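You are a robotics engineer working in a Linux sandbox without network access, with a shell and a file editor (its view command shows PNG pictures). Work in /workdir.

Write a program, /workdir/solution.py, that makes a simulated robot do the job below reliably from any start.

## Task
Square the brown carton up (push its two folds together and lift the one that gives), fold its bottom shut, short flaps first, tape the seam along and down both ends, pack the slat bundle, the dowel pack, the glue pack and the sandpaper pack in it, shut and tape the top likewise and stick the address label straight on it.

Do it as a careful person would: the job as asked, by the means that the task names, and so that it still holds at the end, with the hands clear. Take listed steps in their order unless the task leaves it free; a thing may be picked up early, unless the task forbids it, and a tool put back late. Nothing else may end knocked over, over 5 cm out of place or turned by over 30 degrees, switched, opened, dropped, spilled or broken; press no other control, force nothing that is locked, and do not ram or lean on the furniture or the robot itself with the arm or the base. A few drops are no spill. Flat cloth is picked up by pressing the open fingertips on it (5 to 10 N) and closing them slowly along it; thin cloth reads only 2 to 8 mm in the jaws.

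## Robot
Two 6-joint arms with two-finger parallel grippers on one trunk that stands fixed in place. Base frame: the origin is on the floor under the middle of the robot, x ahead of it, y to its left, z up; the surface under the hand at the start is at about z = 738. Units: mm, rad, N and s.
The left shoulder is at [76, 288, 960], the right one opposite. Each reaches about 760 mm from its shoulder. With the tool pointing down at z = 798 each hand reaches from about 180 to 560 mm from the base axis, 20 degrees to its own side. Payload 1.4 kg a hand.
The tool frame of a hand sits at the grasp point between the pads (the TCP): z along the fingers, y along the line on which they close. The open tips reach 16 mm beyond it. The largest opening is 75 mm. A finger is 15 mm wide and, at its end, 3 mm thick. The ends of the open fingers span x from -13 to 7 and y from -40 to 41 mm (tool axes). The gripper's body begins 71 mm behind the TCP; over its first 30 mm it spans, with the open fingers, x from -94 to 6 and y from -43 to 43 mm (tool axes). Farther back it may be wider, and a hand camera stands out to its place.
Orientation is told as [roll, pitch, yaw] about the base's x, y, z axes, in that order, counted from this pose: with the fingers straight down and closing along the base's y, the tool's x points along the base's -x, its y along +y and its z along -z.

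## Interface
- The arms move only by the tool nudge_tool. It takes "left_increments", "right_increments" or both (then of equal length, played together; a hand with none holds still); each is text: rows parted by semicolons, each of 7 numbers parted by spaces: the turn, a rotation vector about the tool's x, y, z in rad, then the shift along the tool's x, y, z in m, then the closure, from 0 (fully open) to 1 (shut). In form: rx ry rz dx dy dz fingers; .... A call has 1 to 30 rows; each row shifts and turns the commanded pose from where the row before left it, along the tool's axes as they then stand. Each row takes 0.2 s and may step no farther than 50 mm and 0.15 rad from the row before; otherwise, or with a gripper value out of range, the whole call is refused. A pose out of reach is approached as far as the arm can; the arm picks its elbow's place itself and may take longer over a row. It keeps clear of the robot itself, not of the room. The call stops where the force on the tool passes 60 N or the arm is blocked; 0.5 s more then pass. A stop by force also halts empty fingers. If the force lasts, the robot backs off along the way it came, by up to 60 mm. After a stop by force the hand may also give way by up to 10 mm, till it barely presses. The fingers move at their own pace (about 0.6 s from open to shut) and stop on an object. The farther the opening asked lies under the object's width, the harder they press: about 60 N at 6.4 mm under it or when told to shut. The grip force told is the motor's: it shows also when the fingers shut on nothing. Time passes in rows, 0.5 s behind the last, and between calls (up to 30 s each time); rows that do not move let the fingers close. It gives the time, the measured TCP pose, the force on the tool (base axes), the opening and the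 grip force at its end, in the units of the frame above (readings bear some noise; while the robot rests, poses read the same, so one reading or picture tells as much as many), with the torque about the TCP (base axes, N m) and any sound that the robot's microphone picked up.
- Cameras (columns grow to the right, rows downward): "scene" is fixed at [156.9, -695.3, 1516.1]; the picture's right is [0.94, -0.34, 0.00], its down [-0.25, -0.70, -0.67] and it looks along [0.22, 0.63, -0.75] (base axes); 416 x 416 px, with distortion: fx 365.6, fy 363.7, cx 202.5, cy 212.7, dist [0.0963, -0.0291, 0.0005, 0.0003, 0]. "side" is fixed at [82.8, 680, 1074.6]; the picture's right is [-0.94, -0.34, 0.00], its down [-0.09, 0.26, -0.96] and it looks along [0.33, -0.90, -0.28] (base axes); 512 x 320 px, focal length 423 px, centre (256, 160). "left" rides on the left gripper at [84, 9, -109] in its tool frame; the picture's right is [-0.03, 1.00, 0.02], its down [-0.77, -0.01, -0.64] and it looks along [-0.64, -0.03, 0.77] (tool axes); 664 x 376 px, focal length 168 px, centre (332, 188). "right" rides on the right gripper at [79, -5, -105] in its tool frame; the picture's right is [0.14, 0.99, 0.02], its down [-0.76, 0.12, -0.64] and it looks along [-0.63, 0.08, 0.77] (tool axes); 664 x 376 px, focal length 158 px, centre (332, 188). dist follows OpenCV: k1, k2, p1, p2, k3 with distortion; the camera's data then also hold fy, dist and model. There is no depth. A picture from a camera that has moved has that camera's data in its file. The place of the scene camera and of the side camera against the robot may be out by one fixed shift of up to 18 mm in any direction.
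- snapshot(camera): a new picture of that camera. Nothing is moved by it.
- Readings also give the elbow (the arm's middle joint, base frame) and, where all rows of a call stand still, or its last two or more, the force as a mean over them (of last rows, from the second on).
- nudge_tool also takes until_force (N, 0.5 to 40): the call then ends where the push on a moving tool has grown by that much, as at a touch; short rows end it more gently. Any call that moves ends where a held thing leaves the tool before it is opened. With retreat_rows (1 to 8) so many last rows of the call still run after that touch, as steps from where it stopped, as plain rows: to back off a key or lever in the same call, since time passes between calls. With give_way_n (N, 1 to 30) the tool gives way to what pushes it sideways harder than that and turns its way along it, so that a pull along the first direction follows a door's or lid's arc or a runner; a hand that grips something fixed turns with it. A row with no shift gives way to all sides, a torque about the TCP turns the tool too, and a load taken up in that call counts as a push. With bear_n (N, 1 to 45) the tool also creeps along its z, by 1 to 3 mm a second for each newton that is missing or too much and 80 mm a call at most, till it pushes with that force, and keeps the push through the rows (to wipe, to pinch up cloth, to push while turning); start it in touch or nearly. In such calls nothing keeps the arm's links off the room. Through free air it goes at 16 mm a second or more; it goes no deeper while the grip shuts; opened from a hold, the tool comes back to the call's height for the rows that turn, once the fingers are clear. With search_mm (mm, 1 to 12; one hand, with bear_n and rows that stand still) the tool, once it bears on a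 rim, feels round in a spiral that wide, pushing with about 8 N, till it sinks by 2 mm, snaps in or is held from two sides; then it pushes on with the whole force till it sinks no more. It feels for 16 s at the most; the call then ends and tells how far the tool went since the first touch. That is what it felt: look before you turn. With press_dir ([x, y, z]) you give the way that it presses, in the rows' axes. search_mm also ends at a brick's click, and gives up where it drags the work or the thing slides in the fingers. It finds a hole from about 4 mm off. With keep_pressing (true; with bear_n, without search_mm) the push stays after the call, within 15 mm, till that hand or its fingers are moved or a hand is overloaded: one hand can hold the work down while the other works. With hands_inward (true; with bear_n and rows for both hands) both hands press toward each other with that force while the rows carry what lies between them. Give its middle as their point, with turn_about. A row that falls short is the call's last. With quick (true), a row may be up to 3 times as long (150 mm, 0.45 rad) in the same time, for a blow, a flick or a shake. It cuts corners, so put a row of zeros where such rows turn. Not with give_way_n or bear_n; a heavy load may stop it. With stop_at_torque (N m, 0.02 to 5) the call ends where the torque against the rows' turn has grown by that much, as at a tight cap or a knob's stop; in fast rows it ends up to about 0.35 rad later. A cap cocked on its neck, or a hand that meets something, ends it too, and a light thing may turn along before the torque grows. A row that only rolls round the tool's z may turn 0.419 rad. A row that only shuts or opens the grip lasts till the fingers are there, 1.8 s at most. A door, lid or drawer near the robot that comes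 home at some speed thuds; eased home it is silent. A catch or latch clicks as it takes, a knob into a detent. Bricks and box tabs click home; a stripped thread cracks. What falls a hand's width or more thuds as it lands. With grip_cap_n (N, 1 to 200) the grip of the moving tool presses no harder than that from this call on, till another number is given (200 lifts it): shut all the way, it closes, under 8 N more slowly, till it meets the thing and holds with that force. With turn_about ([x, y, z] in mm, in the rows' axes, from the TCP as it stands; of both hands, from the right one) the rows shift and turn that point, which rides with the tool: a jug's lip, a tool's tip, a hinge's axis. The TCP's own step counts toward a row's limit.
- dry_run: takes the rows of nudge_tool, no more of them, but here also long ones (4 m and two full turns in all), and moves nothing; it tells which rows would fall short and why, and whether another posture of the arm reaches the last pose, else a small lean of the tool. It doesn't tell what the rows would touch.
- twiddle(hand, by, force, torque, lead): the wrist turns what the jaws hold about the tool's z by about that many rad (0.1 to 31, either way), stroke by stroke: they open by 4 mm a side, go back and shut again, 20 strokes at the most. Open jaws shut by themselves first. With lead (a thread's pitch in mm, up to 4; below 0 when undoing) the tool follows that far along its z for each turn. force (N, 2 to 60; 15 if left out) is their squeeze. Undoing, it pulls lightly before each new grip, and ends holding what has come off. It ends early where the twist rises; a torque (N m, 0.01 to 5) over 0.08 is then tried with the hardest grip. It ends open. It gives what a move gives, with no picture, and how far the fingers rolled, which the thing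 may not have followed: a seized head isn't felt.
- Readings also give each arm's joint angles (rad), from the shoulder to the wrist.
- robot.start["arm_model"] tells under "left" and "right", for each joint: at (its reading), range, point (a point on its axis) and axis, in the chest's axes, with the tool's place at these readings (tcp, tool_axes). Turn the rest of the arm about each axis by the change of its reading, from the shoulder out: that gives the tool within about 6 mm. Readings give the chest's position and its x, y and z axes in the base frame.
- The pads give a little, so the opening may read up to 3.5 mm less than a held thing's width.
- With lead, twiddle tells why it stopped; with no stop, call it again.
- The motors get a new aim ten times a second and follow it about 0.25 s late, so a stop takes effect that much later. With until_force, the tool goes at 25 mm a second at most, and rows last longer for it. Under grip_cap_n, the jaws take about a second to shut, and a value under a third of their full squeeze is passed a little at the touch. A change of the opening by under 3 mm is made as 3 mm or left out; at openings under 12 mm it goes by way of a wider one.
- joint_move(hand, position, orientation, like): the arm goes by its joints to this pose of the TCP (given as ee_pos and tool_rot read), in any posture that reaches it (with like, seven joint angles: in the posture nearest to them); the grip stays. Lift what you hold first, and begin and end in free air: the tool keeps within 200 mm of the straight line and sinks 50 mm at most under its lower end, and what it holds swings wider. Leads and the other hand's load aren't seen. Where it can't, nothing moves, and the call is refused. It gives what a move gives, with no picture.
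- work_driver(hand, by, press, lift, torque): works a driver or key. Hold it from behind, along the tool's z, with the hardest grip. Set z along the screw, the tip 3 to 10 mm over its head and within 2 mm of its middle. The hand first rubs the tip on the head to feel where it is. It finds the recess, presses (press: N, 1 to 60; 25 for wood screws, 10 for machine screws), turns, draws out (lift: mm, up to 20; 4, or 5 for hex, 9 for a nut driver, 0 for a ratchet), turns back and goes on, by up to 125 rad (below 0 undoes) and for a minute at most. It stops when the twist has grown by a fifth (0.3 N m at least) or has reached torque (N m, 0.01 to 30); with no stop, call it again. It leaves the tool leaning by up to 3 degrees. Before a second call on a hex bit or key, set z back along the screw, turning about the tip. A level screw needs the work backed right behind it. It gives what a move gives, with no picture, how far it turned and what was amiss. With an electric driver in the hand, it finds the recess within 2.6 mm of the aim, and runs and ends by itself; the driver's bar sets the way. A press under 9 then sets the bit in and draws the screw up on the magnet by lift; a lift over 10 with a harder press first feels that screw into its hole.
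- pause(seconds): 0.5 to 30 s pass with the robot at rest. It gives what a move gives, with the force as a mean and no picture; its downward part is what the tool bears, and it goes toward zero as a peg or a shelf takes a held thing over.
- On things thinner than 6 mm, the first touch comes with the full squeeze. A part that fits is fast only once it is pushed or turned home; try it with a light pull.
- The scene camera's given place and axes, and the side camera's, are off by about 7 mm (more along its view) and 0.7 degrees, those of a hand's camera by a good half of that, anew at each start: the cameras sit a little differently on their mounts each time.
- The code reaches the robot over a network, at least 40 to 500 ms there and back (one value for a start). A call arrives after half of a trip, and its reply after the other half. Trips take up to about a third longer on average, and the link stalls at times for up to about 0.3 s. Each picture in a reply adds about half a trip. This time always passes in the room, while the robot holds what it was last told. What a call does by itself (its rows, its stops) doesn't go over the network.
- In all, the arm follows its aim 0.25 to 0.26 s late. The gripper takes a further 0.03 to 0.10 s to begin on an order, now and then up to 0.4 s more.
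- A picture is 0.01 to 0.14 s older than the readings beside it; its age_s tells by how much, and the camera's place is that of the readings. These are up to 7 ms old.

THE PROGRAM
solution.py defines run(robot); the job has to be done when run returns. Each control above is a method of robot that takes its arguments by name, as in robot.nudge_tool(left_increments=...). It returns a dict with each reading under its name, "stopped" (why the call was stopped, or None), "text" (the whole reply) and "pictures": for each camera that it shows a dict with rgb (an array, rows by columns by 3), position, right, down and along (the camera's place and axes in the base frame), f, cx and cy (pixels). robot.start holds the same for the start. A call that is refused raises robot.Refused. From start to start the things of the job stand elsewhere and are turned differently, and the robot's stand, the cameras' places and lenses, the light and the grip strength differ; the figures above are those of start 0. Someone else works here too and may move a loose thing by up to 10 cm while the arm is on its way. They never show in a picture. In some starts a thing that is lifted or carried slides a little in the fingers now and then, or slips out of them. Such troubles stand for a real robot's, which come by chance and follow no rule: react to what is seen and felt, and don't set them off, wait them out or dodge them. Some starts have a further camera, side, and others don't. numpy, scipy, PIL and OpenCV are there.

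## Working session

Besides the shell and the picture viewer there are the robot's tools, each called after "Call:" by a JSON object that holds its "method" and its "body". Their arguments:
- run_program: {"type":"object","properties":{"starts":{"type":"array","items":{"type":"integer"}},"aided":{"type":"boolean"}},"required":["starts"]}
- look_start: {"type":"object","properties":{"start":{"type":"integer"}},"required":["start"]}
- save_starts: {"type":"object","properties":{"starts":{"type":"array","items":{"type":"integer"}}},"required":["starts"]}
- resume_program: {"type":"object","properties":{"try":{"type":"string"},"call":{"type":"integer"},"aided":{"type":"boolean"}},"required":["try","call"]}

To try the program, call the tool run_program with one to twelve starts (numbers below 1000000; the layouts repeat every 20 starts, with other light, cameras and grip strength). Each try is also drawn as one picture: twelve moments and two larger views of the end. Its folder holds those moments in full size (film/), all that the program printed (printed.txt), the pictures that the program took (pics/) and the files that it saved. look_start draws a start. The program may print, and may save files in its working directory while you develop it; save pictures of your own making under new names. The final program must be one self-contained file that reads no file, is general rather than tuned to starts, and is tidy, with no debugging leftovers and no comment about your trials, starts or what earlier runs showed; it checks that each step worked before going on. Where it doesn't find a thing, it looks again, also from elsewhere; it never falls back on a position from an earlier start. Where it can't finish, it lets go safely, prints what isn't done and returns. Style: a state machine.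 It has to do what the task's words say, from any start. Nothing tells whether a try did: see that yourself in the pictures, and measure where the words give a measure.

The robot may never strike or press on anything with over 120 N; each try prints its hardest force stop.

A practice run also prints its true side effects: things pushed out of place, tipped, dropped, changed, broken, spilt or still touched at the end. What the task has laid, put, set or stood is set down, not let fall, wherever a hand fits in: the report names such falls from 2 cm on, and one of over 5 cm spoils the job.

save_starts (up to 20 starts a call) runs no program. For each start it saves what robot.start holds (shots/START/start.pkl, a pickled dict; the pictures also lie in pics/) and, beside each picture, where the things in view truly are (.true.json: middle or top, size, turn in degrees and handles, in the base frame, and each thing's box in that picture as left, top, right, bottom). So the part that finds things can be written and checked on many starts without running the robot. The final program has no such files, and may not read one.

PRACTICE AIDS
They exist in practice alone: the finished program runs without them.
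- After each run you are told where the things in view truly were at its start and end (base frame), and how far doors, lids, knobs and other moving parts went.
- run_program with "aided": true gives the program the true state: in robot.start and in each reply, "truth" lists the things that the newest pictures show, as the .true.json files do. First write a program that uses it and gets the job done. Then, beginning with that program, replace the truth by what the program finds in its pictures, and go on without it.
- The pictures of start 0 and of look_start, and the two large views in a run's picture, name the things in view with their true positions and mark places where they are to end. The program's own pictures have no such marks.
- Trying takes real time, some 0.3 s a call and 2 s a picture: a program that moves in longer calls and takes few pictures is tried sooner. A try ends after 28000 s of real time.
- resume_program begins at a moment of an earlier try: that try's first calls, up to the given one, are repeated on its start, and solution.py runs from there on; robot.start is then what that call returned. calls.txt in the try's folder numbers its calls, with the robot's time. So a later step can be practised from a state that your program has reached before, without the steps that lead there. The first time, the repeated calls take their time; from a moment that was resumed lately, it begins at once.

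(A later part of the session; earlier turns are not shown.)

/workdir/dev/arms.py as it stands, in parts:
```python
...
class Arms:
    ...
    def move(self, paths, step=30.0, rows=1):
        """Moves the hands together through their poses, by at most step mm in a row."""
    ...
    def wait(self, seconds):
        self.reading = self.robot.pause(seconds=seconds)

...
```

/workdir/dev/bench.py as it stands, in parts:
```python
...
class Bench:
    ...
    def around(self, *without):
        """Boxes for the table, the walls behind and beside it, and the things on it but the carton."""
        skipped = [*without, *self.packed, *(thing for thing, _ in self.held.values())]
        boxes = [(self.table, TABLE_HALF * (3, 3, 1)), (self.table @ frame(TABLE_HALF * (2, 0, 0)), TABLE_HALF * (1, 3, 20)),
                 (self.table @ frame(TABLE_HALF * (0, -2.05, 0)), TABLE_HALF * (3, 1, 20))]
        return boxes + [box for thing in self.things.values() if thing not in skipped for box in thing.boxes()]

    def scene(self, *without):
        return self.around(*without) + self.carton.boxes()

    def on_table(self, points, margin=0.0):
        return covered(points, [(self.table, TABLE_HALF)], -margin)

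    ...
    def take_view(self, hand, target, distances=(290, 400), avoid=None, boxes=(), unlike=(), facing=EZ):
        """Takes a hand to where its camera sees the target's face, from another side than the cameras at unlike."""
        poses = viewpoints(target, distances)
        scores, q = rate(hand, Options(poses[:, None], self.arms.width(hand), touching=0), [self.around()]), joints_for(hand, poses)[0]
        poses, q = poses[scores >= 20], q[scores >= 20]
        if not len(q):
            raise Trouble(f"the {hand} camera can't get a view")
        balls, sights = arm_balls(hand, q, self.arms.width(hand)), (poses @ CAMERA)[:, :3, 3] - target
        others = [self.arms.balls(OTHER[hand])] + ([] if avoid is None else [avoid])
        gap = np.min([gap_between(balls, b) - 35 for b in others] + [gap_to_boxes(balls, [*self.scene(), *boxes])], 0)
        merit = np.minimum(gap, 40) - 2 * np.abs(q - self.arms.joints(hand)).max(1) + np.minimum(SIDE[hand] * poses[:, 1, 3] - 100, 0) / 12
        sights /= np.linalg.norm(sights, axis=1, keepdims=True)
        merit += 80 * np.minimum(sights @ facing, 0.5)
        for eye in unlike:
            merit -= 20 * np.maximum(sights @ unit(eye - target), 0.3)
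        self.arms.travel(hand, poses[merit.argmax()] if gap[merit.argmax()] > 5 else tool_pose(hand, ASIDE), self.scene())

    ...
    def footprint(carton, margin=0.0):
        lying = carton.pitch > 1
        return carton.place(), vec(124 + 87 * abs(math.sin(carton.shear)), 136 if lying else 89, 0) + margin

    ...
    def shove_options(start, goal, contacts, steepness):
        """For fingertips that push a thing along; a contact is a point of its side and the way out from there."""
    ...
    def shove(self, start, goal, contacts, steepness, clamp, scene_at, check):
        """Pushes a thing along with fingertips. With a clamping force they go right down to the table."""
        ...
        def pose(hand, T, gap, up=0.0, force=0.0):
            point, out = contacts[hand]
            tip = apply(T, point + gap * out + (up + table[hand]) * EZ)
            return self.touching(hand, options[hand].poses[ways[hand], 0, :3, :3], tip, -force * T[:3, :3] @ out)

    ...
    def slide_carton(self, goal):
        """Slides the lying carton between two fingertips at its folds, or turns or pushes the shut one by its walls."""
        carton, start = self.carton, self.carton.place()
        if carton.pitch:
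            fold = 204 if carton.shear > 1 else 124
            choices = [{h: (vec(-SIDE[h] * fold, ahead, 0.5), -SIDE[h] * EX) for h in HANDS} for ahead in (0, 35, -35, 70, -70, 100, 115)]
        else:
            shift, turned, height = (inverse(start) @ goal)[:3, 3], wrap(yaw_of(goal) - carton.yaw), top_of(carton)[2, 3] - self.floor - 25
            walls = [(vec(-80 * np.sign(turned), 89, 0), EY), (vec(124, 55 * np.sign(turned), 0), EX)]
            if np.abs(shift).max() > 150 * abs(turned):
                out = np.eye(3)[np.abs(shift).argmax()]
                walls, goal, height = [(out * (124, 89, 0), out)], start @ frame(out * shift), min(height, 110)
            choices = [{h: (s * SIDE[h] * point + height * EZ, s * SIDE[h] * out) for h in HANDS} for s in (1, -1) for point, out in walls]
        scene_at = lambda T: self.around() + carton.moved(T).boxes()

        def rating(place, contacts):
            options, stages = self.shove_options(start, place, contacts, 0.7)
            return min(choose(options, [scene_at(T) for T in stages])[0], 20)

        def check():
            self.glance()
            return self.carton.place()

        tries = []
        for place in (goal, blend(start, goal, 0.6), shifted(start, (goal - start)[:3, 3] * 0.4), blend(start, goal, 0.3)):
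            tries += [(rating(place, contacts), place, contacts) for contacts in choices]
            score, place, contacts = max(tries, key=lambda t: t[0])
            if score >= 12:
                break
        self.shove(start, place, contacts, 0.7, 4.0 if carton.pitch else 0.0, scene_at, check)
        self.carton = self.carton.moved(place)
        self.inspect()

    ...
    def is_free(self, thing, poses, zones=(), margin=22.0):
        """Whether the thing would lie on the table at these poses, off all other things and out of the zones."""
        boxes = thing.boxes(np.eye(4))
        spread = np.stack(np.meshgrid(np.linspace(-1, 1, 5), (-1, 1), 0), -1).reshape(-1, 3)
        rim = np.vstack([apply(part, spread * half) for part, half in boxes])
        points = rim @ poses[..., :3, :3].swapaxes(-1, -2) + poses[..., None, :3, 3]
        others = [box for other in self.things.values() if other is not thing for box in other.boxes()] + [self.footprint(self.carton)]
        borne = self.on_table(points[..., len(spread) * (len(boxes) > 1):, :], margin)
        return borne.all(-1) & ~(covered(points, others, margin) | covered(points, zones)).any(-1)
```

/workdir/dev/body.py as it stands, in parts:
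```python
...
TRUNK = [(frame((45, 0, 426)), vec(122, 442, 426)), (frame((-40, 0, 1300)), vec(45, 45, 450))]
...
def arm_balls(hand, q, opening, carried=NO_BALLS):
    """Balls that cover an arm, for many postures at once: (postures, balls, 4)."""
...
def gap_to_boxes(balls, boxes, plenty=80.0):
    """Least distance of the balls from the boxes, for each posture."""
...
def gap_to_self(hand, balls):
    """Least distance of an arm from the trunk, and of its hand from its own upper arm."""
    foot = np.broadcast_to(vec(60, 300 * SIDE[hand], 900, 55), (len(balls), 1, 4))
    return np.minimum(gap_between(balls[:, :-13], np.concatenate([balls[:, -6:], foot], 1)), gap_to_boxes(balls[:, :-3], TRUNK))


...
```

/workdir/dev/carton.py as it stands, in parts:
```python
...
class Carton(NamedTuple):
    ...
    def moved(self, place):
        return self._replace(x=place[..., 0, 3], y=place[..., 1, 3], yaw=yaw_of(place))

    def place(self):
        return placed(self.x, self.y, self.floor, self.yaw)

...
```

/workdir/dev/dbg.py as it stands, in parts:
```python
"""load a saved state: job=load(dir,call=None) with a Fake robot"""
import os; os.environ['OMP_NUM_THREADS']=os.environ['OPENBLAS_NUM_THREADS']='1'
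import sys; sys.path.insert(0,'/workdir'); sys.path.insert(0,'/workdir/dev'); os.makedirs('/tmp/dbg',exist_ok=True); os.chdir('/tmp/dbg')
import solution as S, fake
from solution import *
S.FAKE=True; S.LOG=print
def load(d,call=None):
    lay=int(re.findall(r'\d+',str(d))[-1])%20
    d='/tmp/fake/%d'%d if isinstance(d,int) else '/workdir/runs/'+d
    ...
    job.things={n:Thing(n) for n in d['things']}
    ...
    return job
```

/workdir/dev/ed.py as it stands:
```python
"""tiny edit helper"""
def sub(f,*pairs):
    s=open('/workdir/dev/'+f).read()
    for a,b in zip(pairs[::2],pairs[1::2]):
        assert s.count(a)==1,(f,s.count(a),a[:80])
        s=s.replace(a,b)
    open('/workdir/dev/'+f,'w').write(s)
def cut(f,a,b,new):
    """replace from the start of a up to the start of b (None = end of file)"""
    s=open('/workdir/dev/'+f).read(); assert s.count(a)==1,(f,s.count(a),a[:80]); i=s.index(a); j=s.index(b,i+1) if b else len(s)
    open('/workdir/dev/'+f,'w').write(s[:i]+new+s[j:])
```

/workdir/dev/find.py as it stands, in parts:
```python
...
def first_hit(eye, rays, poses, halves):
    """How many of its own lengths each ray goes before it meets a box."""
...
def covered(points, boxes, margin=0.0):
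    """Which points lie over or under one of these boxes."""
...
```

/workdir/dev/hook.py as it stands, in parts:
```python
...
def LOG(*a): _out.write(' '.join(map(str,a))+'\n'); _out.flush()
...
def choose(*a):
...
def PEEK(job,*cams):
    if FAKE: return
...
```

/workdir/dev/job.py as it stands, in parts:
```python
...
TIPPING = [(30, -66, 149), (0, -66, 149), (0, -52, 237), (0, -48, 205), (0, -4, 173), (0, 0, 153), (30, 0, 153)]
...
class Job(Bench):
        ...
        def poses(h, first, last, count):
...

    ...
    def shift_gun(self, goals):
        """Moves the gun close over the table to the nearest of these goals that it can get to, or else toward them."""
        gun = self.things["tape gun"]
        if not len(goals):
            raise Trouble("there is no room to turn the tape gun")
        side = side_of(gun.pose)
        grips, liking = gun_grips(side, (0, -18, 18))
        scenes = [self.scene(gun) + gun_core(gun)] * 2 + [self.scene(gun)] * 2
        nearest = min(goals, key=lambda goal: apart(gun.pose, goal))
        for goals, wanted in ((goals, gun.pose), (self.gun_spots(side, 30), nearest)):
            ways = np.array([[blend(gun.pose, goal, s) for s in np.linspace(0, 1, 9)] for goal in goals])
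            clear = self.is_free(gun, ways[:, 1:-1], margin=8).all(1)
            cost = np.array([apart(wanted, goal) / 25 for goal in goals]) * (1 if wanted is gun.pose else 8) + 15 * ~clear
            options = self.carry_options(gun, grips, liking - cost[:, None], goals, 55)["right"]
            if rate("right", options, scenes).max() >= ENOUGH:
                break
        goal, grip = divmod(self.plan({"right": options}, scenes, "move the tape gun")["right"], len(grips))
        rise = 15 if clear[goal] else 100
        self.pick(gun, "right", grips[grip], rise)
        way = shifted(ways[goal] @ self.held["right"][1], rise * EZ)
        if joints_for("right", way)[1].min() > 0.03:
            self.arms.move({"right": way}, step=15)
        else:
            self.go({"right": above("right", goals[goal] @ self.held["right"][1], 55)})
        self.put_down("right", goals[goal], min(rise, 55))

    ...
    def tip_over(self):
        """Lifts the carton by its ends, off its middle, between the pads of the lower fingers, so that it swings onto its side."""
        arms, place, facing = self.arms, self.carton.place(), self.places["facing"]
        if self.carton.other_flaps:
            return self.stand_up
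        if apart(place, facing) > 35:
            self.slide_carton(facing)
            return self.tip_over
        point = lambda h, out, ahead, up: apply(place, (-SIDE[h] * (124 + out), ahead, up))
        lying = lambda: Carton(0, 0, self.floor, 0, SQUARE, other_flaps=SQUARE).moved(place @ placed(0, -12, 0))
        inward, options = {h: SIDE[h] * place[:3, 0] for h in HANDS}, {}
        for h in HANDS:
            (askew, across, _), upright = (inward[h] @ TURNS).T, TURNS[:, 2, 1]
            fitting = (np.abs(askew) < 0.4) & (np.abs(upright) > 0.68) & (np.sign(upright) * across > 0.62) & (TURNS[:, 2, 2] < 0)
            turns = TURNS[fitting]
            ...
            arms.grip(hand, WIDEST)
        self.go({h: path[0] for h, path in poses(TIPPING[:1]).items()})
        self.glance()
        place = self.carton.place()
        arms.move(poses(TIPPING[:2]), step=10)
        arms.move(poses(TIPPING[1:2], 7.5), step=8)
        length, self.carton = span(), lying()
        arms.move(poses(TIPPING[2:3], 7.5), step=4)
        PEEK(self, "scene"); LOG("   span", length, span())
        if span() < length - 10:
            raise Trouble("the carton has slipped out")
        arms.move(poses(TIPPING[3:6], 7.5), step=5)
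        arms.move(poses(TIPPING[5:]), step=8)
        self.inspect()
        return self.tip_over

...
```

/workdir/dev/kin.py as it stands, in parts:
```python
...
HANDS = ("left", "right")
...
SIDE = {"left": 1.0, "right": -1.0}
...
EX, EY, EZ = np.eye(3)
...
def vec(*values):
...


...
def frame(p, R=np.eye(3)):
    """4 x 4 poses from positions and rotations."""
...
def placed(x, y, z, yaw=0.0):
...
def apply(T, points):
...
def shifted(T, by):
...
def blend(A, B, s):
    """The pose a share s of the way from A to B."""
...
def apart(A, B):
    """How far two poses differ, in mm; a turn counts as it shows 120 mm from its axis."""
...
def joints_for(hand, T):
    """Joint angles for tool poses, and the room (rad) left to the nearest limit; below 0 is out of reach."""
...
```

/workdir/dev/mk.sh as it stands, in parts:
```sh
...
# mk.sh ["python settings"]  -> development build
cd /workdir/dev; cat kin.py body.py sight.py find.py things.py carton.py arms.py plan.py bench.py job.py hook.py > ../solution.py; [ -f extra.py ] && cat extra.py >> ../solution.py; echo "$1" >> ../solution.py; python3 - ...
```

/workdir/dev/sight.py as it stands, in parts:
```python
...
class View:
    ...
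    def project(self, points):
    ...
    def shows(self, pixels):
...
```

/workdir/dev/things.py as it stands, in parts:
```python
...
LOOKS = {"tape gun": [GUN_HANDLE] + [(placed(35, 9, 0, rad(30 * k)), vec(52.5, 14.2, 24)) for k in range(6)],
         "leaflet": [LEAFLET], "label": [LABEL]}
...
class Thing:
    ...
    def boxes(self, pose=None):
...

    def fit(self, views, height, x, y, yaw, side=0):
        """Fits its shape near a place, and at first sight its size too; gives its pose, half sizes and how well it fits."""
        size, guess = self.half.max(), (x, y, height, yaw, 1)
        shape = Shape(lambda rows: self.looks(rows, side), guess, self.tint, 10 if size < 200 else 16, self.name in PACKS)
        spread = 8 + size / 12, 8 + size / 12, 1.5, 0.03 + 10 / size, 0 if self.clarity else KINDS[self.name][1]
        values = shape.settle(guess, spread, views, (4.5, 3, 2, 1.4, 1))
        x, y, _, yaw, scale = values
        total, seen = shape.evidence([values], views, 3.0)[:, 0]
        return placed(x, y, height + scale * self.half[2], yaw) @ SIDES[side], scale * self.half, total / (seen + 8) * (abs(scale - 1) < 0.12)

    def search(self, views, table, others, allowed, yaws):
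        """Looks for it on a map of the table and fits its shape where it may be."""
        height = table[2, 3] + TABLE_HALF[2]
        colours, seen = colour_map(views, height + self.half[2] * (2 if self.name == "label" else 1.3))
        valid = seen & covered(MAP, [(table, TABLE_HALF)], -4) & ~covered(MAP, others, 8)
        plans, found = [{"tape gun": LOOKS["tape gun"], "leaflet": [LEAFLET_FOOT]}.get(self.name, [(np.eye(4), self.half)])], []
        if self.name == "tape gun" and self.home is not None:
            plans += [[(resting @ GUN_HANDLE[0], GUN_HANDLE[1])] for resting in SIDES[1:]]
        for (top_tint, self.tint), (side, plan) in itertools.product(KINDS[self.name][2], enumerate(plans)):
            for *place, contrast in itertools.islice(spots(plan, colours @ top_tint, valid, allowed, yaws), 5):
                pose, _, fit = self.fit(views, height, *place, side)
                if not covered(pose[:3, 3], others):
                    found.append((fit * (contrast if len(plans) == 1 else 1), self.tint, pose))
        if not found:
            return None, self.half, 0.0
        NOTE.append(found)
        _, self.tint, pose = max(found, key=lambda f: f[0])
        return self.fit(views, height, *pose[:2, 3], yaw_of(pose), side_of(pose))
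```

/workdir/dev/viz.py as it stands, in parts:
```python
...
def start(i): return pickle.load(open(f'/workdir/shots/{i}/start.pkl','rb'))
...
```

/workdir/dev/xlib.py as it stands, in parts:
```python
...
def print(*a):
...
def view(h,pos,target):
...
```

View /workdir/pics/z.png

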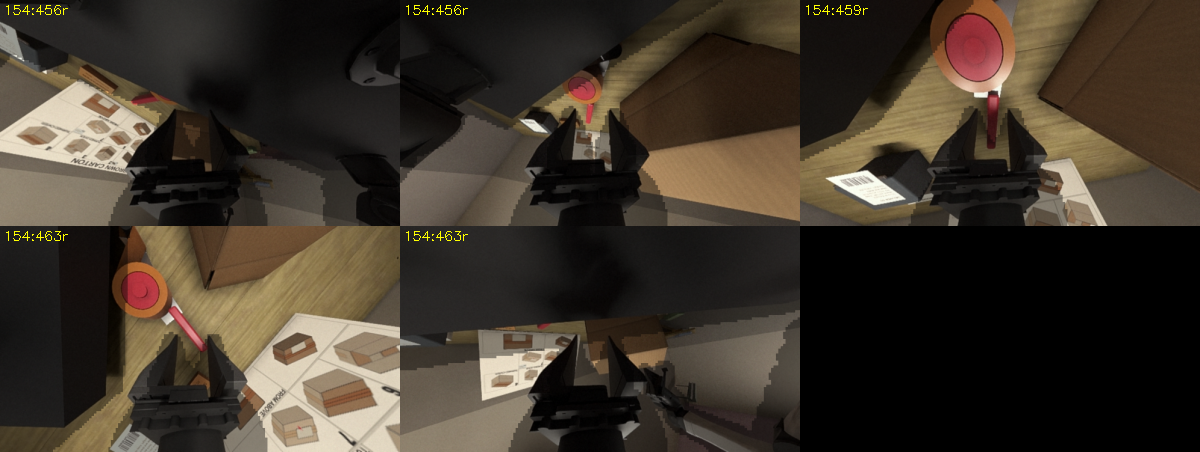

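```bash
cd /workdir/dev; sed -n 1,56p body.py | grep -v "^$" | cut -c1-170 | sed -n '1,60p'; grep -n "def first_hit" -A10 *.py | grep -v clean | cut -d- -f3- | head -12; grep -n "def covered" -A6 find.py | cut -d- -f2-;  grep -n "def spots" -A24 find.py | cut -d- -f2-
```

```text
# ---------------------------------------------------------------- the robot's shape
def _rod(a, b, r0, r1, n):
    return [[*(np.array(a) + (np.array(b) - a) * s), r0 + (r1 - r0) * s] for s in np.linspace(0, 1, n)]
# Balls (x, y, z, radius) in tool axes.
FINGER_BALLS = np.array([[-3, 0, 10, 6], [-5, 0, -4, 9], [-6, 0, -22, 12], [-28, 0, -24, 11], [-10, 0, -46, 17],
                         [-38, 0, -48, 16], [-62, 0, -56, 13]], float)
HAND_BALLS = np.array([[x, y, -86, 22] for x in (-12, -44, -76) for y in (-22, 22)]
                      + _rod((-44, 0, -115), (-44, 0, -175), 34, 38, 3)
                      + _rod((5, 0, -135), (55, 0, -128), 12, 12, 3) + [[84, 0, -114, 24]], float)
NO_BALLS = np.zeros((0, 4))
TRUNK = [(frame((45, 0, 426)), vec(122, 442, 426)), (frame((-40, 0, 1300)), vec(45, 45, 450))]
class Solid(NamedTuple):
    """A box that not even the fingertips may touch."""
    pose: np.ndarray
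    half: np.ndarray
def arm_balls(hand, q, opening, carried=NO_BALLS):
    """Balls that cover an arm, for many postures at once: (postures, balls, 4)."""
    q = np.atleast_2d(q)
    zero = np.zeros(len(q))
    out = np.stack([np.cos(q[:, 0]), np.sin(q[:, 0]), zero], 1)
    across = np.stack([-out[:, 1], out[:, 0], zero], 1)
    along = lambda lean: np.sin(lean)[:, None] * out + np.cos(lean)[:, None] * EZ
    shoulder = vec(60, -300, 960) + 20 * out
    elbow = shoulder + UPPER_ARM * along(q[:, 1])
    knee = elbow + 75 * along(q[:, 1] + q[:, 2] - 0.9)
    wrist = elbow + FOREARM * along(q[:, 1] + q[:, 2] - FOREARM_BEND)
    lean = q[:, 1:4].sum(1)
    link, x0 = along(lean), along(lean + math.pi / 2)
    c5, s5, c6, s6 = (f(q[:, j:j + 1]) for j in (4, 5) for f in (np.cos, np.sin))
    y0, z = s5 * across - c5 * link, c5 * across + s5 * link
    axes = np.stack([c6 * x0 + s6 * y0, c6 * y0 - s6 * x0, z], 1)
    finger = FINGER_BALLS + np.maximum(opening / 2 + 7 - FINGER_BALLS[:, 3:], 0) * (0, 1, 0, 0)
    local = np.vstack([carried, finger, finger * (1, -1, 1, 1), HAND_BALLS])
    places = [(wrist + WRIST_LINK * link)[:, None] + (local[:, :3] - WRIST_IN_TOOL) @ axes]
    radii = [local[:, 3]]
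    for a, b, n, r in ((wrist + WRIST_LINK * link - 70 * x0, wrist, 2, 39), (wrist, knee, 5, 36), (elbow, shoulder, 6, 42)):
        places.append(a[:, None] + (b - a)[:, None] * np.linspace(0, 1, n)[None, :, None])
        radii.append(np.full(n, float(r)))
    places = np.concatenate(places, 1) * (1, -SIDE[hand], 1)
    return np.concatenate([places, np.broadcast_to(np.concatenate(radii)[None, :, None], places.shape[:2] + (1,))], 2)
def gap_to_box(balls, pose, half):
    """Distance of each ball from a box; below 0 inside it."""
    d = np.abs(pose[:3, :3].T @ (balls[..., :3] - pose[:3, 3]).reshape(-1, 3).T) - half[:, None]
    return (np.sqrt((np.maximum(d, 0) ** 2).sum(0)) + np.minimum(d.max(0), 0)).reshape(balls.shape[:-1]) - balls[..., 3]

find.py:4:def first_hit(eye, rays, poses, halves):
    """How many of its own lengths each ray goes before it meets a box."""
    start = np.einsum("ba,bac->bc", eye - poses[:, :3, 3], poses[:, :3, :3])[:, None]
    slowness = 1 / (rays @ poses[:, :3, :3] + 1e-9)
    middle, span = -start * slowness, halves[:, None] * np.abs(slowness)
    near, far = (middle - span).max(-1), (middle + span).min(-1)
    return np.where((near < far) & (far > 0), near, np.inf).min(0)


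def edge_points(halves, spacing):
    """Points along the edges of boxes: the box, the edge's axis and the place in half sizes."""
127:def covered(points, boxes, margin=0.0):
    """Which points lie over or under one of these boxes."""
    inside = np.zeros(points.shape[:-1], bool)
    for pose, half in boxes:
        level = about(2, yaw_of(pose))[:3, :2]
        inside |= (np.abs((points - pose[:3, 3]) @ level) < half @ np.abs(pose[:3, :3].T @ level) + margin).all(-1)
    return inside
136:def spots(boxes, image, valid, allowed, yaws):
    """Where (x, y, yaw) the plan of some boxes stands out from what lies round it, and by how much; the best first."""
    size = int(max(np.linalg.norm(np.abs(pose[:2, 3]) + half[:2]) for pose, half in boxes) / MAP_STEP) + 8
    patch = MAP[:2 * size + 1, :2 * size + 1] - MAP[size, size]
    layers, scores = np.float32(np.dstack([image * valid, image * image * valid, valid])), []
    for yaw in yaws:
        turned, parts = [(about(2, yaw) @ pose, half) for pose, half in boxes], []
        for kernel in (covered(patch, turned, -2), covered(patch, turned, 20) & ~covered(patch, turned, 4)):
            first, second, share = cv2.split(cv2.filter2D(layers, -1, np.float32(kernel / kernel.sum()), borderType=cv2.BORDER_CONSTANT))
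            share = np.maximum(share, 1e-3)
            parts.append((first / share, np.sqrt(np.abs(second / share - (first / share) ** 2)), share))
        (inside, uneven, inside_share), (ring, _, ring_share) = parts
        scores.append(np.where(allowed & (inside_share > 0.5) & (ring_share > 0.3), (inside - ring - 0.5 * uneven) * inside_share, -1))
    score, best = np.max(scores, 0), np.argmax(scores, 0)
    least = max(0.3 * score.max(), 0.03)
    while score.max() > least:
        at = np.unravel_index(score.argmax(), score.shape)
        yield (*MAP[at][:2], yaws[best[at]], score[at])
        score[np.linalg.norm(MAP - MAP[at], axis=-1) < 45] = -1
```

```bash
cd /workdir/dev; cp things.py things_087.bak; cat > /tmp/e3.py <<'E'
import sys; sys.path.insert(0,'/workdir/dev')
from ed import *
sub('things.py','''                if not covered(pose[:3, 3], others):
''','''                if not covered(pose[:3, 3], others) and self.is_in_sight(pose, views):
''','''    def fit(self, views, height, x, y, yaw, side=0):''','''    def is_in_sight(self, pose, views):
        """Whether the views would show each of its parts at this pose."""
        points = vec(*[apply(pose @ part, np.outer((-0.6, 0, 0.6), half * EX)) for part, half in LOOKS.get(self.name, [(np.eye(4), self.half)])])
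        return np.any([view.shows(view.project(points)) for view in views], (0, 2)).all()

    def fit(self, views, height, x, y, yaw, side=0):''')
sub('bench.py','''        sights /= np.linalg.norm(sights, axis=1, keepdims=True)
''','''        screens = TRUNK + ([] if covered(target, [self.footprint(self.carton)]) else self.carton.boxes())
        for offset in vec((0, 0, 0), (70, 0, 0), (-70, 0, 0), (0, 70, 0), (0, -70, 0)):
            merit -= 8 * (first_hit(target + offset, sights - offset, *map(np.array, zip(*screens))) < 1)
        sights /= np.linalg.norm(sights, axis=1, keepdims=True)
''','''        borne = self.on_table(points[..., len(spread) * (len(boxes) > 1):, :], margin)
        return borne.all(-1) & ~(covered(points, others, margin) | covered(points, zones)).any(-1)''',
'''        borne = self.on_table(points[..., len(spread) * (len(boxes) > 1):, :], margin)
        return borne.all(-1) & ~(covered(points, others + TRUNK[:1], margin) | covered(points, zones)).any(-1)''')
sub('job.py','''        if joints_for("right", way)[1].min() > 0.03:
            self.arms.move''','''        q, margin = joints_for("right", way)
        balls = arm_balls("right", q, 30, self.arms.carried["right"])
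        if margin.min() > 0.03 and np.minimum(gap_to_self("right", balls), gap_to_boxes(balls, self.scene())).min() > 0:
            self.arms.move''')
E
python3 /tmp/e3.py; grep -n "def gap_to_self" -A10 body.py; cat fk.sh; cat mk.sh; sed -n 95,140p hook.py | cut -c1-260
```

```text
74:def gap_to_self(hand, balls):
75-    """Least distance of an arm from the trunk, and of its hand from its own upper arm."""
76-    foot = np.broadcast_to(vec(60, 300 * SIDE[hand], 900, 55), (len(balls), 1, 4))
77-    return np.minimum(gap_between(balls[:, :-13], np.concatenate([balls[:, -6:], foot], 1)), gap_to_boxes(balls[:, :-3], TRUNK))
78-
79-
80-def find_path(start, goal, gap, margin):
81-    """Postures from start to goal that keep clear, by two trees that grow toward each other; None if there is none."""
82-    low, high = JOINT_LOW + (0, 0, 0.4, 0.03, 0.2, 0.03), JOINT_HIGH - (0, 0, 0.03, 0.03, 0.2, 0.03)
83-    ends = np.array([start, goal])
84-    end_gaps = np.minimum(gap(ends) - 3, margin)
#!/bin/bash
cd /workdir/dev; python3 fake.py $* | grep -v 'lim 0 DONE'; cat /tmp/fake/*/out.txt | grep ' plan ' | sed -E 's/.*plan //; s/ [lr] az.*//' | awk '{v=$NF; $NF=""; n[$0]++; if(!($0 in m)||v<m[$0])m[$0]=v} END{for(k in n)printf "%s%d/%d; ", k,n[k],m[k]}'
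#!/bin/bash
# mk.sh ["python settings"]  -> development build
cd /workdir/dev; cat kin.py body.py sight.py find.py things.py carton.py arms.py plan.py bench.py job.py hook.py > ../solution.py; [ -f extra.py ] && cat extra.py >> ../solution.py; echo "$1" >> ../solution.py; python3 -m py_compile ../solution.py
    q,m=joints_for(hand,T); b=arm_balls(hand,q,opening,carried); g=np.array([gap_to_box(b,*x)[0] for x in boxes]); i,j=np.unravel_index(g.argmin(),g.shape)
    LOG('     why',hand,T[:3,3],dsc(T),'q',np.round(q,2).tolist(),'m %.2f self %.0f box %d ball %d gap %.0f'%(m,gap_to_self(hand,b)[0],i,j-len(carried),g.min()),'' if other is None else 'other %.0f'%gap_between(b,other)[0])
_moves=open('moves.txt','w'); _play=Arms.play; FLOOR=[0]
def play(s,tracks,**k):
    try: _play(s,tracks,**k)
    finally: _moves.write('%d '%s.robot.n+' | '.join('%s %s e%s F%s w%.0f'%(h[0],s.tip(h)-FLOOR[0]*EZ,s.tip(h)-apply(s.aimed[h],TIP),vec(*s.reading[h+'_force']),s.width(h)) for h in HANDS if h in tracks or np.linalg.norm(s.reading[h+'_force'])>4)+'\n'); _moves
Arms.play=play
_route=Arms.route
def route(s,h,g,b,alone=False):
    p=_route(s,h,g,b,alone)
    if not p:
        for T in (s.aimed[h],g): why(h,T,b,s.width(h),s.carried[h],s.balls(OTHER[h]))
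    return p
Arms.route=route
NOTE=[]; RP=[0]; LAST=[0]; _choose=choose
def choose(*a):
    r=_choose(*a); LAST[0]=r[0]; return r
def dump(job):
    d=dict(job.__dict__); d['arms']={k:v for k,v in job.arms.__dict__.items() if k not in('robot','look')}; d['things']={n:t.__dict__ for n,t in job.things.items()}; d['packed']=[t.name for t in job.packed]; d['carton']=job.carton and tuple(job.carton); d['hel
    return pickle.dumps(d)
def PEEK(job,*cams):
    if FAKE: return
    r=job.arms.robot
    for c in cams or ('scene',):
        try: r.snapshot(camera=c)
        except r.Refused: r.snapshot(camera='scene')
    t=job.truth(); LOG('     peek',r.n,*(['axis %.0f'%np.degrees(math.acos(np.clip(-RP[0][2,2],-1,1)))] if t else []),*([show(t[0]),t[2]] if t else []),*[job.arms.tip(h)-(0,0,job.floor) for h in HANDS],*([{k:v for k,v in r.fresh.get('address label',{}).items()
def pack_views(views): return [dict(v.__dict__,image=cv2.imencode('.png',np.uint8(np.exp(v.image)-7.5))[1],free=np.packbits(v.free)) for v in views]
def TRUE_LABEL(job,near,views):
    r=job.arms.robot; t=r.fresh.get('address label'); Dev.looks.append(dict(call=r.n,who='label',near=near,truth=t,views=pack_views(views)))
    return t and 'true %s tilt %d'%(xyy(inverse(near)@placed(*t['centre'],yaw_of(near)+wrap(rad(t['yaw']+90)-yaw_of(near),math.pi))),t['tilt'])
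def TROUBLE(job,n,e):
    LOG('TROUBLE',job.arms.robot.n,n,e,'%.0f'%LAST[0],'>'.join(f.name for f in traceback.extract_tb(e.__traceback__)[2:]))
    if job.carton and not isinstance(e,Moved): PEEK(job)
def run(robot):
    global FAKE
    FAKE=type(robot).__name__=='Fake'; r=Proxy(robot); states={}; Dev.looks=[]
    if RESUME:
        d=pickle.loads(pickle.load(open(RESUME[0]+'/states.pkl','rb'))[RESUME[1]]); r.start=d['arms']['reading']; job=Dev(r); a=job.arms; a.__dict__.update(d.pop('arms')); job.__dict__.update(d); r.n=RESUME[1]
        job.things={n:Thing(n) for n in d['things']}
        for n,t in job.things.items(): t.__dict__.update(d['things'][n])
        job.packed=[job.things[n] for n in d['packed']]; job.carton=job.last_seen=Carton(*d['carton']); job.setbacks.clear(); job.visits.clear(); state=getattr(job,RESUME[2] or job.state)
        if FAKE: robot.T=dict(a.command); robot.start.update(a.reading)
        gun=job.things['tape gun']
        if gun.home is None: gun.home=d.get('gun_home')
        if RESUME[3:]:
```

```bash
cd /workdir/dev; cat > /tmp/e4.py <<'E'
import sys; sys.path.insert(0,'/workdir/dev')
from ed import *
sub('bench.py','''            if np.abs(shift).max() > 150 * abs(turned):
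                out = np.eye(3)[np.abs(shift).argmax()]
                walls, goal, height = [(out * (124, 89, 0), out)], start @ frame(out * shift), min(height, 110)
            choices = [{h: (s * SIDE[h] * point + height * EZ, s * SIDE[h] * out) for h in HANDS} for s in (1, -1) for point, out in walls]
''','''            choices = []
            if np.abs(shift).max() > 150 * abs(turned):
                back = -np.sign(shift) * np.eye(3)[np.abs(shift).argmax()]
                walls, goal, height = [(back * (124, 89, 0), back)], start @ frame(np.abs(back) * shift), min(height, 110)
                choices = [{h: ((back + 0.82 * s * SIDE[h] * np.cross(back, EZ)) * (124, 89, 0) + height * EZ, back) for h in HANDS} for s in (1, -1)]
            choices[:0] = [{h: (s * SIDE[h] * point + height * EZ, s * SIDE[h] * out) for h in HANDS} for s in (1, -1) for point, out in walls]
''')
sub('job.py','''        if apart(place, facing) > 35:
            self.slide_carton(facing)''','''        if apart(place, facing) > 35 + 30 * int(self.setbacks["tip_over"]):
            self.slide_carton(facing)''','''        PEEK(self, "scene"); LOG("   span", length, span())
''','''        PEEK(self, "scene"); LOG("   span", length, span())
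        SWING(self, poses, turns, inward)
''')
E
python3 /tmp/e4.py; cat > extra.py <<'E'
def SWING(self, poses, turns, inward):
    if FAKE: return
    arms=self.arms
    def pk(t): LOG('  --',t); PEEK(self,'scene')
    arms.wait(3); pk('wait 3')
    arms.wait(6); pk('wait 6')
    for f in (6,5,4):
        arms.move(poses(TIPPING[2:3], f), step=4, rows=3); pk('force %d'%f)
    arms.move(poses(TIPPING[2:3], 7.5), step=4)
E
./mk.sh "RESUME=('/workdir/runs/087_start156',578,'tip_over'); STOP=('stand_up',2)"; cat > /tmp/t2.py <<'E'
import sys; sys.path.insert(0,'/workdir/dev')
from dbg import *
for x in (436,460,490):
    job=load('087_start156',605); job.carton=job.carton._replace(x=x)
    try: job.slide_carton(job.places['facing'])
    except Trouble as e: print(x,e)
E
python3 /tmp/t2.py | cut -c1-150
```

```text
436 there is no room to push it along
460 there is no room to push it along
490 there is no room to push it along
```

```bash
cd /workdir/dev; cat > /tmp/t2.py <<'E'
import sys; sys.path.insert(0,'/workdir/dev')
from dbg import *
job=load('087_start156',605)
for x in (400,420,436,470,500):
    c=job.carton._replace(x=x); start=c.place(); goal=start@placed(0,-min(x-380,60),0)
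    for height in (110,140,164):
        out=[]
        for name,contacts in (('back2',{h:(vec(-SIDE[h]*102,89,height),EY) for h in HANDS}),('back1r',{'right':(vec(0,89,height),EY)}),('opp',{'right':(vec(0,89,height),EY),'left':(vec(0,-89,height),-EY)}),('ends',{h:(vec(-SIDE[h]*124,0,height),-SIDE[h]*EX) for h in HANDS})):
          for steep in (0.7,0.2):
            o,st=job.shove_options(start,goal,contacts,steep); out.append('%s/%.1f %.0f'%(name,steep,choose(o,[job.around()+c.moved(T).boxes() for T in st])[0]))
        print(x,height,*out)
E
python3 /tmp/t2.py | cut -c1-190
```

```text
400 110 back2/0.7 6 back2/0.2 20 back1r/0.7 5 back1r/0.2 13 opp/0.7 5 opp/0.2 13 ends/0.7 29 ends/0.2 33
400 140 back2/0.7 6 back2/0.2 18 back1r/0.7 9 back1r/0.2 13 opp/0.7 9 opp/0.2 13 ends/0.7 28 ends/0.2 33
400 164 back2/0.7 11 back2/0.2 18 back1r/0.7 13 back1r/0.2 19 opp/0.7 13 opp/0.2 19 ends/0.7 29 ends/0.2 33
420 110 back2/0.7 5 back2/0.2 18 back1r/0.7 -0 back1r/0.2 2 opp/0.7 -0 opp/0.2 2 ends/0.7 29 ends/0.2 33
420 140 back2/0.7 3 back2/0.2 18 back1r/0.7 -0 back1r/0.2 4 opp/0.7 -0 opp/0.2 4 ends/0.7 28 ends/0.2 32
420 164 back2/0.7 7 back2/0.2 18 back1r/0.7 9 back1r/0.2 17 opp/0.7 9 opp/0.2 17 ends/0.7 28 ends/0.2 33
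436 110 back2/0.7 3 back2/0.2 18 back1r/0.7 -0 back1r/0.2 -0 opp/0.7 -0 opp/0.2 -0 ends/0.7 28 ends/0.2 33
436 140 back2/0.7 2 back2/0.2 17 back1r/0.7 -0 back1r/0.2 4 opp/0.7 -0 opp/0.2 4 ends/0.7 28 ends/0.2 32
436 164 back2/0.7 6 back2/0.2 17 back1r/0.7 6 back1r/0.2 11 opp/0.7 6 opp/0.2 11 ends/0.7 28 ends/0.2 33
470 110 back2/0.7 -0 back2/0.2 15 back1r/0.7 -0 back1r/0.2 -0 opp/0.7 -0 opp/0.2 -0 ends/0.7 28 ends/0.2 33
470 140 back2/0.7 -1 back2/0.2 15 back1r/0.7 -1 back1r/0.2 -0 opp/0.7 -3 opp/0.2 -0 ends/0.7 28 ends/0.2 32
470 164 back2/0.7 4 back2/0.2 11 back1r/0.7 1 back1r/0.2 3 opp/0.7 1 opp/0.2 3 ends/0.7 28 ends/0.2 33
500 110 back2/0.7 -1 back2/0.2 11 back1r/0.7 -0 back1r/0.2 -0 opp/0.7 -0 opp/0.2 -0 ends/0.7 28 ends/0.2 32
500 140 back2/0.7 -1 back2/0.2 11 back1r/0.7 -1 back1r/0.2 -0 opp/0.7 -1 opp/0.2 -0 ends/0.7 28 ends/0.2 32
500 164 back2/0.7 1 back2/0.2 10 back1r/0.7 -0 back1r/0.2 -0 opp/0.7 -1 opp/0.2 -0 ends/0.7 28 ends/0.2 32
```

```bash
cd /workdir/dev; cat > /tmp/e5.py <<'E'
import sys; sys.path.insert(0,'/workdir/dev')
from ed import *
sub('bench.py','''        def rating(place, contacts):
            options, stages = self.shove_options(start, place, contacts, 0.7)''','''        def rating(*way):
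            options, stages = self.shove_options(start, *way)''',
'''        for place in (goal, blend(start, goal, 0.6), shifted(start, (goal - start)[:3, 3] * 0.4), blend(start, goal, 0.3)):
            tries += [(rating(place, contacts), place, contacts) for contacts in choices]
            score, place, contacts = max(tries, key=lambda t: t[0])
            if score >= 12:
                break
        self.shove(start, place, contacts, 0.7, 4.0''','''        places = goal, blend(start, goal, 0.6), shifted(start, (goal - start)[:3, 3] * 0.4), blend(start, goal, 0.3)
        for steepness, place in itertools.product((0.7, 0.2), places):
            tries += [(rating(place, contacts, steepness), place, contacts, steepness) for contacts in choices]
            score, place, contacts, steepness = max(tries, key=lambda t: t[0])
            if score >= 12:
                break
        self.shove(start, place, contacts, steepness, 4.0''')
E
python3 /tmp/e5.py; ./mk.sh "RESUME=('/workdir/runs/087_start156',578,'tip_over'); STOP=('stand_up',2)"; cat > /tmp/t2.py <<'E'
import sys; sys.path.insert(0,'/workdir/dev')
from dbg import *
for x in (436,490):
    job=load('087_start156',605); job.carton=job.carton._replace(x=x)
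    try: job.slide_carton(job.places['facing'])
    except Trouble as e: print(x,e)
E
python3 /tmp/t2.py | cut -c1-150; python3 smoke.py 2>&1 | tail -3 | cut -c1-150
```

```text
   0 plan push it along 17 l az-90 tilt70 cam[-7 -2 7] r az90 tilt70 cam[-9 -2 -5]
   0 plan push it along 10 l az-77 tilt70 cam[-6 -4 7] r az77 tilt70 cam[-9 3 2]
   label (12 -6 y-5) q0.70 None
071_start87 slat 3; sand 4; glue 5; dowe 5; lay_ou 7; lay_ou 5; square 1; square 3; stand_ 2; stand_ 4; fold_s 3; fold_s 3; fold_l 3; fold_l 1; tape 3
```

Call:
{"method": "resume_program", "body": {"try": "087_start156", "call": 578, "aided": true}}

```text
start 156: the program ran to its end; ended at 1168 s after 27 calls; force stops 0; side effects: none; picture: runs/088_start156/film.png
truly, at the start (base frame, mm): brown carton middle [458.0, 64.0, 751.0], turned -84.0 degrees; slat bundle middle [666.0, 217.0, 761.0], turned 110.0 degrees; brown carton inside top [413.0, 60.0, 838.0], turned -84.0 degrees; dowel pack middle [344.0, 250.0, 764.0], turned -29.0 degrees; glue pack middle [313.0, 464.0, 765.0], turned 139.0 degrees; sandpaper pack middle [551.0, 298.0, 761.0], turned 119.0 degrees; address label middle [631.0, -311.0, 824.0], turned -101.0 degrees; brown carton back bottom flap middle [381.0, -114.0, 761.0], turned to 0.0 degrees (shut 90.0, open 0.0); brown carton front bottom flap middle [364.0, 55.0, 751.0], turned to 0.0 degrees (shut 90.0, open 0.0); brown carton left bottom flap middle [365.0, 90.0, 758.0], turned to 0.0 degrees (shut 90.0, open 0.0); brown carton back wall middle [474.0, -105.0, 761.0], turned to 178.0 degrees (shut 90.0, open 0.0); brown carton left wall middle [454.0, 99.0, 758.0], turned to 2.0 degrees (shut 90.0, open 0.0); brown carton left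 top flap middle [544.0, 108.0, 758.0], turned to 0.0 degrees (shut 90.0, open 0.0); brown carton front top flap middle [551.0, 73.0, 751.0], turned to 0.0 degrees (shut 90.0, open 0.0); brown carton back top flap middle [568.0, -96.0, 761.0], turned to 0.0 degrees (shut 90.0, open 0.0); red tape gun middle [417.0, -335.0, 778.0], turned -16.0 degrees
truly, at the end (base frame, mm): brown carton middle [368.0, 0.0, 751.0], turned 82.0 degrees; slat bundle middle [485.0, 479.0, 761.0], turned 141.0 degrees; brown carton inside top [412.0, -7.0, 838.0], turned 82.0 degrees; dowel pack middle [282.0, 577.0, 764.0], turned 79.0 degrees; glue pack middle [302.0, 477.0, 765.0], turned 180.0 degrees; sandpaper pack middle [552.0, 298.0, 761.0], turned 118.0 degrees; address label middle [631.0, -311.0, 824.0], turned -101.0 degrees; brown carton right top flap middle [297.0, 133.0, 838.0], turned to 0.0 degrees (shut 90.0, open 0.0); brown carton right wall middle [386.0, 120.0, 838.0], turned to 89.9 degrees (shut 90.0, open 0.0); brown carton back top flap middle [275.0, 14.0, 924.0], turned to 0.6 degrees (shut 90.0, open 0.0); brown carton back wall middle [368.0, 0.0, 925.0], turned to 90.1 degrees (shut 90.0, open 0.0); brown carton left top flap middle [262.0, -107.0, 838.0], turned to 0.4 degrees (shut 90.0, open 0.0); brown carton left wall middle [350.0, -121.0, 838.0], turned to 89.9 degrees (shut 90.0, open 0.0); brown carton back bottom flap middle [418.0, -8.0, 881.0], turned to 90.2 degrees (shut 90.0, open 0.0); brown carton left bottom flap middle [403.0, -85.0, 838.0], turned to 89.9 degrees (shut 90.0, open 0.0); brown carton front bottom flap middle [418.0, -8.0, 794.0], turned to 90.2 degrees (shut 90.0, open 0.0)
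truly, parts that move: brown carton back bottom flap turns from 90 (shut) to 0 (open) degrees: 0 at the start, -17.6 to 90.3 on the way, 90.2 at the end; brown carton front bottom flap turns from 90 (shut) to 0 (open) degrees: 0 at the start, -8.4 to 90.3 on the way, 90.2 at the end; brown carton left bottom flap turns from 90 (shut) to 0 (open) degrees: 0 at the start, 0 to 139 on the way, 89.9 at the end; brown carton back wall turns from 90 (shut) to 0 (open) degrees: 178 at the start, 45 to 178 on the way, 90.1 at the end; brown carton left wall turns from 90 (shut) to 0 (open) degrees: 2 at the start, 2 to 135 on the way, 89.9 at the end; brown carton left top flap turns from 90 (shut) to 0 (open) degrees: 0 at the start, 0 to 2.5 on the way, 0.4 at the end; brown carton front top flap turns from 90 (shut) to 0 (open) degrees: 0 at the start, -2.2 to 5.3 on the way, 1 at the end; brown carton back top flap turns from 90 (shut) to 0 (open) degrees: 0 at the start, -1 to 4.9 on the way, 0.6 at the end
```

```bash
cd /workdir/dev; cat ../runs/088_start156/out.txt | cut -c1-130
```

```text
== tip_over call 578 t 0 cpu 1
   578 plan turn the carton over 31 l az-98 tilt50 cam[-10 1 0] r az82 tilt50 cam[-10 1 -0]
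   pads [-9 -64 76] [9 64 76]
   584 glance C(382 -7 y-93 p0 s-0|90 90 90 90) q0.47
     peek 588 axis 23 C(383 -7 y-97 p0 s0|90 90 91 90) TILT 23  [340 97 264] [315 -100 257]
   span 246.79309285718227 246.59533745592833
  -- wait 3
     peek 590 axis 23 C(383 -7 y-97 p0 s0|90 90 91 90) TILT 23  [340 97 264] [315 -100 257]
  -- wait 6
     peek 592 axis 24 C(383 -7 y-97 p0 s0|90 90 91 90) TILT 24  [340 97 264] [315 -100 257]
  -- force 6
     peek 594 axis 89 C(313 2 y-99 p90 s-0|0 1 0 0)  [340 97 264] [318 -100 261]
  -- force 5
     peek 596 axis 81 C(324 1 y-98 p90 s-0|0 1 0 0) TILT 9  [339 96 265] [318 -100 261]
  -- force 4
     peek 598 axis 80 C(325 0 y-98 p90 s-0|0 1 0 0) TILT 9  [339 96 265] [319 -101 261]
   605 inspect C(368 1 y-98 p90 s0|2 1 0 -4) q0.73
== tip_over call 605 t 1168 cpu 4
== stand_up call 605 t 1168 cpu 4
STOP stand_up
```

```bash
cd /workdir/dev; for f in ../runs/0[78]*/out.txt; do awk -v f=$f '/ span /{if($2-$3>8)print f}' $f; done; for r in $(for f in ../runs/0[78]*/out.txt; do awk -v f=$f '/ span /{if($2-$3>8)print f}' $f; done); do grep -B4 -A7 " span" $r | cut -c1-130 | head -14; done
```

```text
../runs/073_start104/out.txt
../runs/073_start108/out.txt
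   459 plan turn the carton over 32 l az-82 tilt50 cam[-10 -1 0] r az98 tilt50 cam[-10 -1 -0]
   pads [10 -64 76] [-10 64 76]
   465 glance C(383 -9 y-88 p0 s2|90 90 90 90) q0.53
     peek 469 axis 90 C(332 16 y-74 p90 s-2|1 1 0 0) other [97] [327 76 277] [330 -96 275]
   span 247.797452304438 215.32344371381848
TROUBLE 469 tip_over the carton has slipped out 32 
     peek 470 axis 90 C(332 16 y-74 p90 s-2|1 1 0 0) other [97] [327 76 277] [330 -96 275]
== recover call 470 t 1022 cpu 110
   476 inspect C(332 17 y-74 p90 s-1|2 2 2 0) q0.61
== tip_over call 476 t 1032 cpu 111
== stand_up call 476 t 1032 cpu 111
   476 plan push it along 28 l az-103 tilt30 cam[-8 -4 4] r az103 tilt30 cam[-10 0 1]
   507 plan turn the carton over 31 l az-98 tilt50 cam[-10 -0 2] r az82 tilt50 cam[-10 -0 -2]
   pads [10 -64 76] [-10 64 76]
   513 glance C(383 -9 y-94 p0 s2|90 90 90 90) q0.59
     peek 517 axis 90 C(305 3 y-91 p90 s-2|1 1 0 0)  [342 76 274] [317 -89 276]
   span 251.2357216746205 210.1182707769425
TROUBLE 517 tip_over the carton has slipped out 31 
     peek 518 axis 90 C(305 3 y-91 p90 s-2|1 1 0 0)  [342 76 274] [317 -89 276]
== recover call 518 t 1131 cpu 116
   524 inspect C(305 4 y-92 p90 s-2|2 1 -0 0) q0.57
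== tip_over call 524 t 1140 cpu 117
== stand_up call 524 t 1140 cpu 117
   524 plan push it along 28 l az-103 tilt30 cam[-9 -2 3] r az103 tilt30 cam[-8 4 4]
```

```bash
cd /workdir/dev; rm extra.py; cat > /tmp/e6.py <<'E'
import sys; sys.path.insert(0,'/workdir/dev')
from ed import *
sub('job.py','''        PEEK(self, "scene"); LOG("   span", length, span())
        SWING(self, poses, turns, inward)
''','''        PEEK(self, "scene")
        arms.move(poses(TIPPING[2:3], 5), step=4, rows=3)
        PEEK(self, "scene"); LOG("   span", length, span())
''')
E
python3 /tmp/e6.py; ./mk.sh "TROUBLES=30"; ./fk.sh
```

```text
1 == withdraw call 656 t 0 cpu 43 lim 2 DONE
7 == withdraw call 682 t 0 cpu 43 lim 3 DONE
crease a flap 160/14; push it along 227/13; fold the flaps 180/10; pin the label 20/26; pack the slat bundle 99/32; tape the seam 80/17; take the label 20/20; move the slat bundle 100/30; pack the glue pack 99/30; press the label down 20/36; move the glue pack 95/31; turn the carton over 20/32; move the carton 197/16; move the dowel pack 94/17; move the sandpaper pack 85/35; pack the dowel pack 98/20; pack the sandpaper pack 99/33; move the tape gun 30/29; 
```

```bash
cd /workdir/dev; grep -n "lim" fake.py | cut -c1-220 | head -5; for n in 1 7; do grep -i -B2 "limit\|LIM " /tmp/fake/$n/out.txt | cut -c1-150 | head -8; done
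```

```text
27:                    if m<.025: text='!! limit %s %s'%(h,np.round(q,2).tolist())
39:        if mg<.02 and sys._getframe(2).f_code.co_name!='raise_to': m.LOG('!! limit',h,np.round(q,2).tolist())
43:    print(i,[l for l in L if l.startswith('==')][-1],'lim',t.count('!!'),[l.strip()[-110:] for l in L[-7:] if l.strip(' ~^')] if 'CRASH' in t else L[-2][:170],flush=True)
== pack call 406 t 0 cpu 25
   406 plan pack the dowel pack 33 l az0 tilt0 cam[-8 -6 0]
   >> 415 !! limit left [0.78, 0.99, 0.59, 1.52, 1.64, -0.35]
   >> 418 !! limit left [0.78, 0.99, 0.59, 1.52, 1.64, -0.35]
== clear_space call 72 t 0 cpu 5
== square call 72 t 0 cpu 5
!! limit left [-0.35, 1.22, 0.89, 1.54, 0.87, -0.72]
   >> 105 !! limit left [-0.35, 1.19, 0.93, 1.52, 0.87, -0.72]
   >> 109 !! limit left [-0.33, 1.15, 0.93, 1.52, 0.88, -0.76]
```

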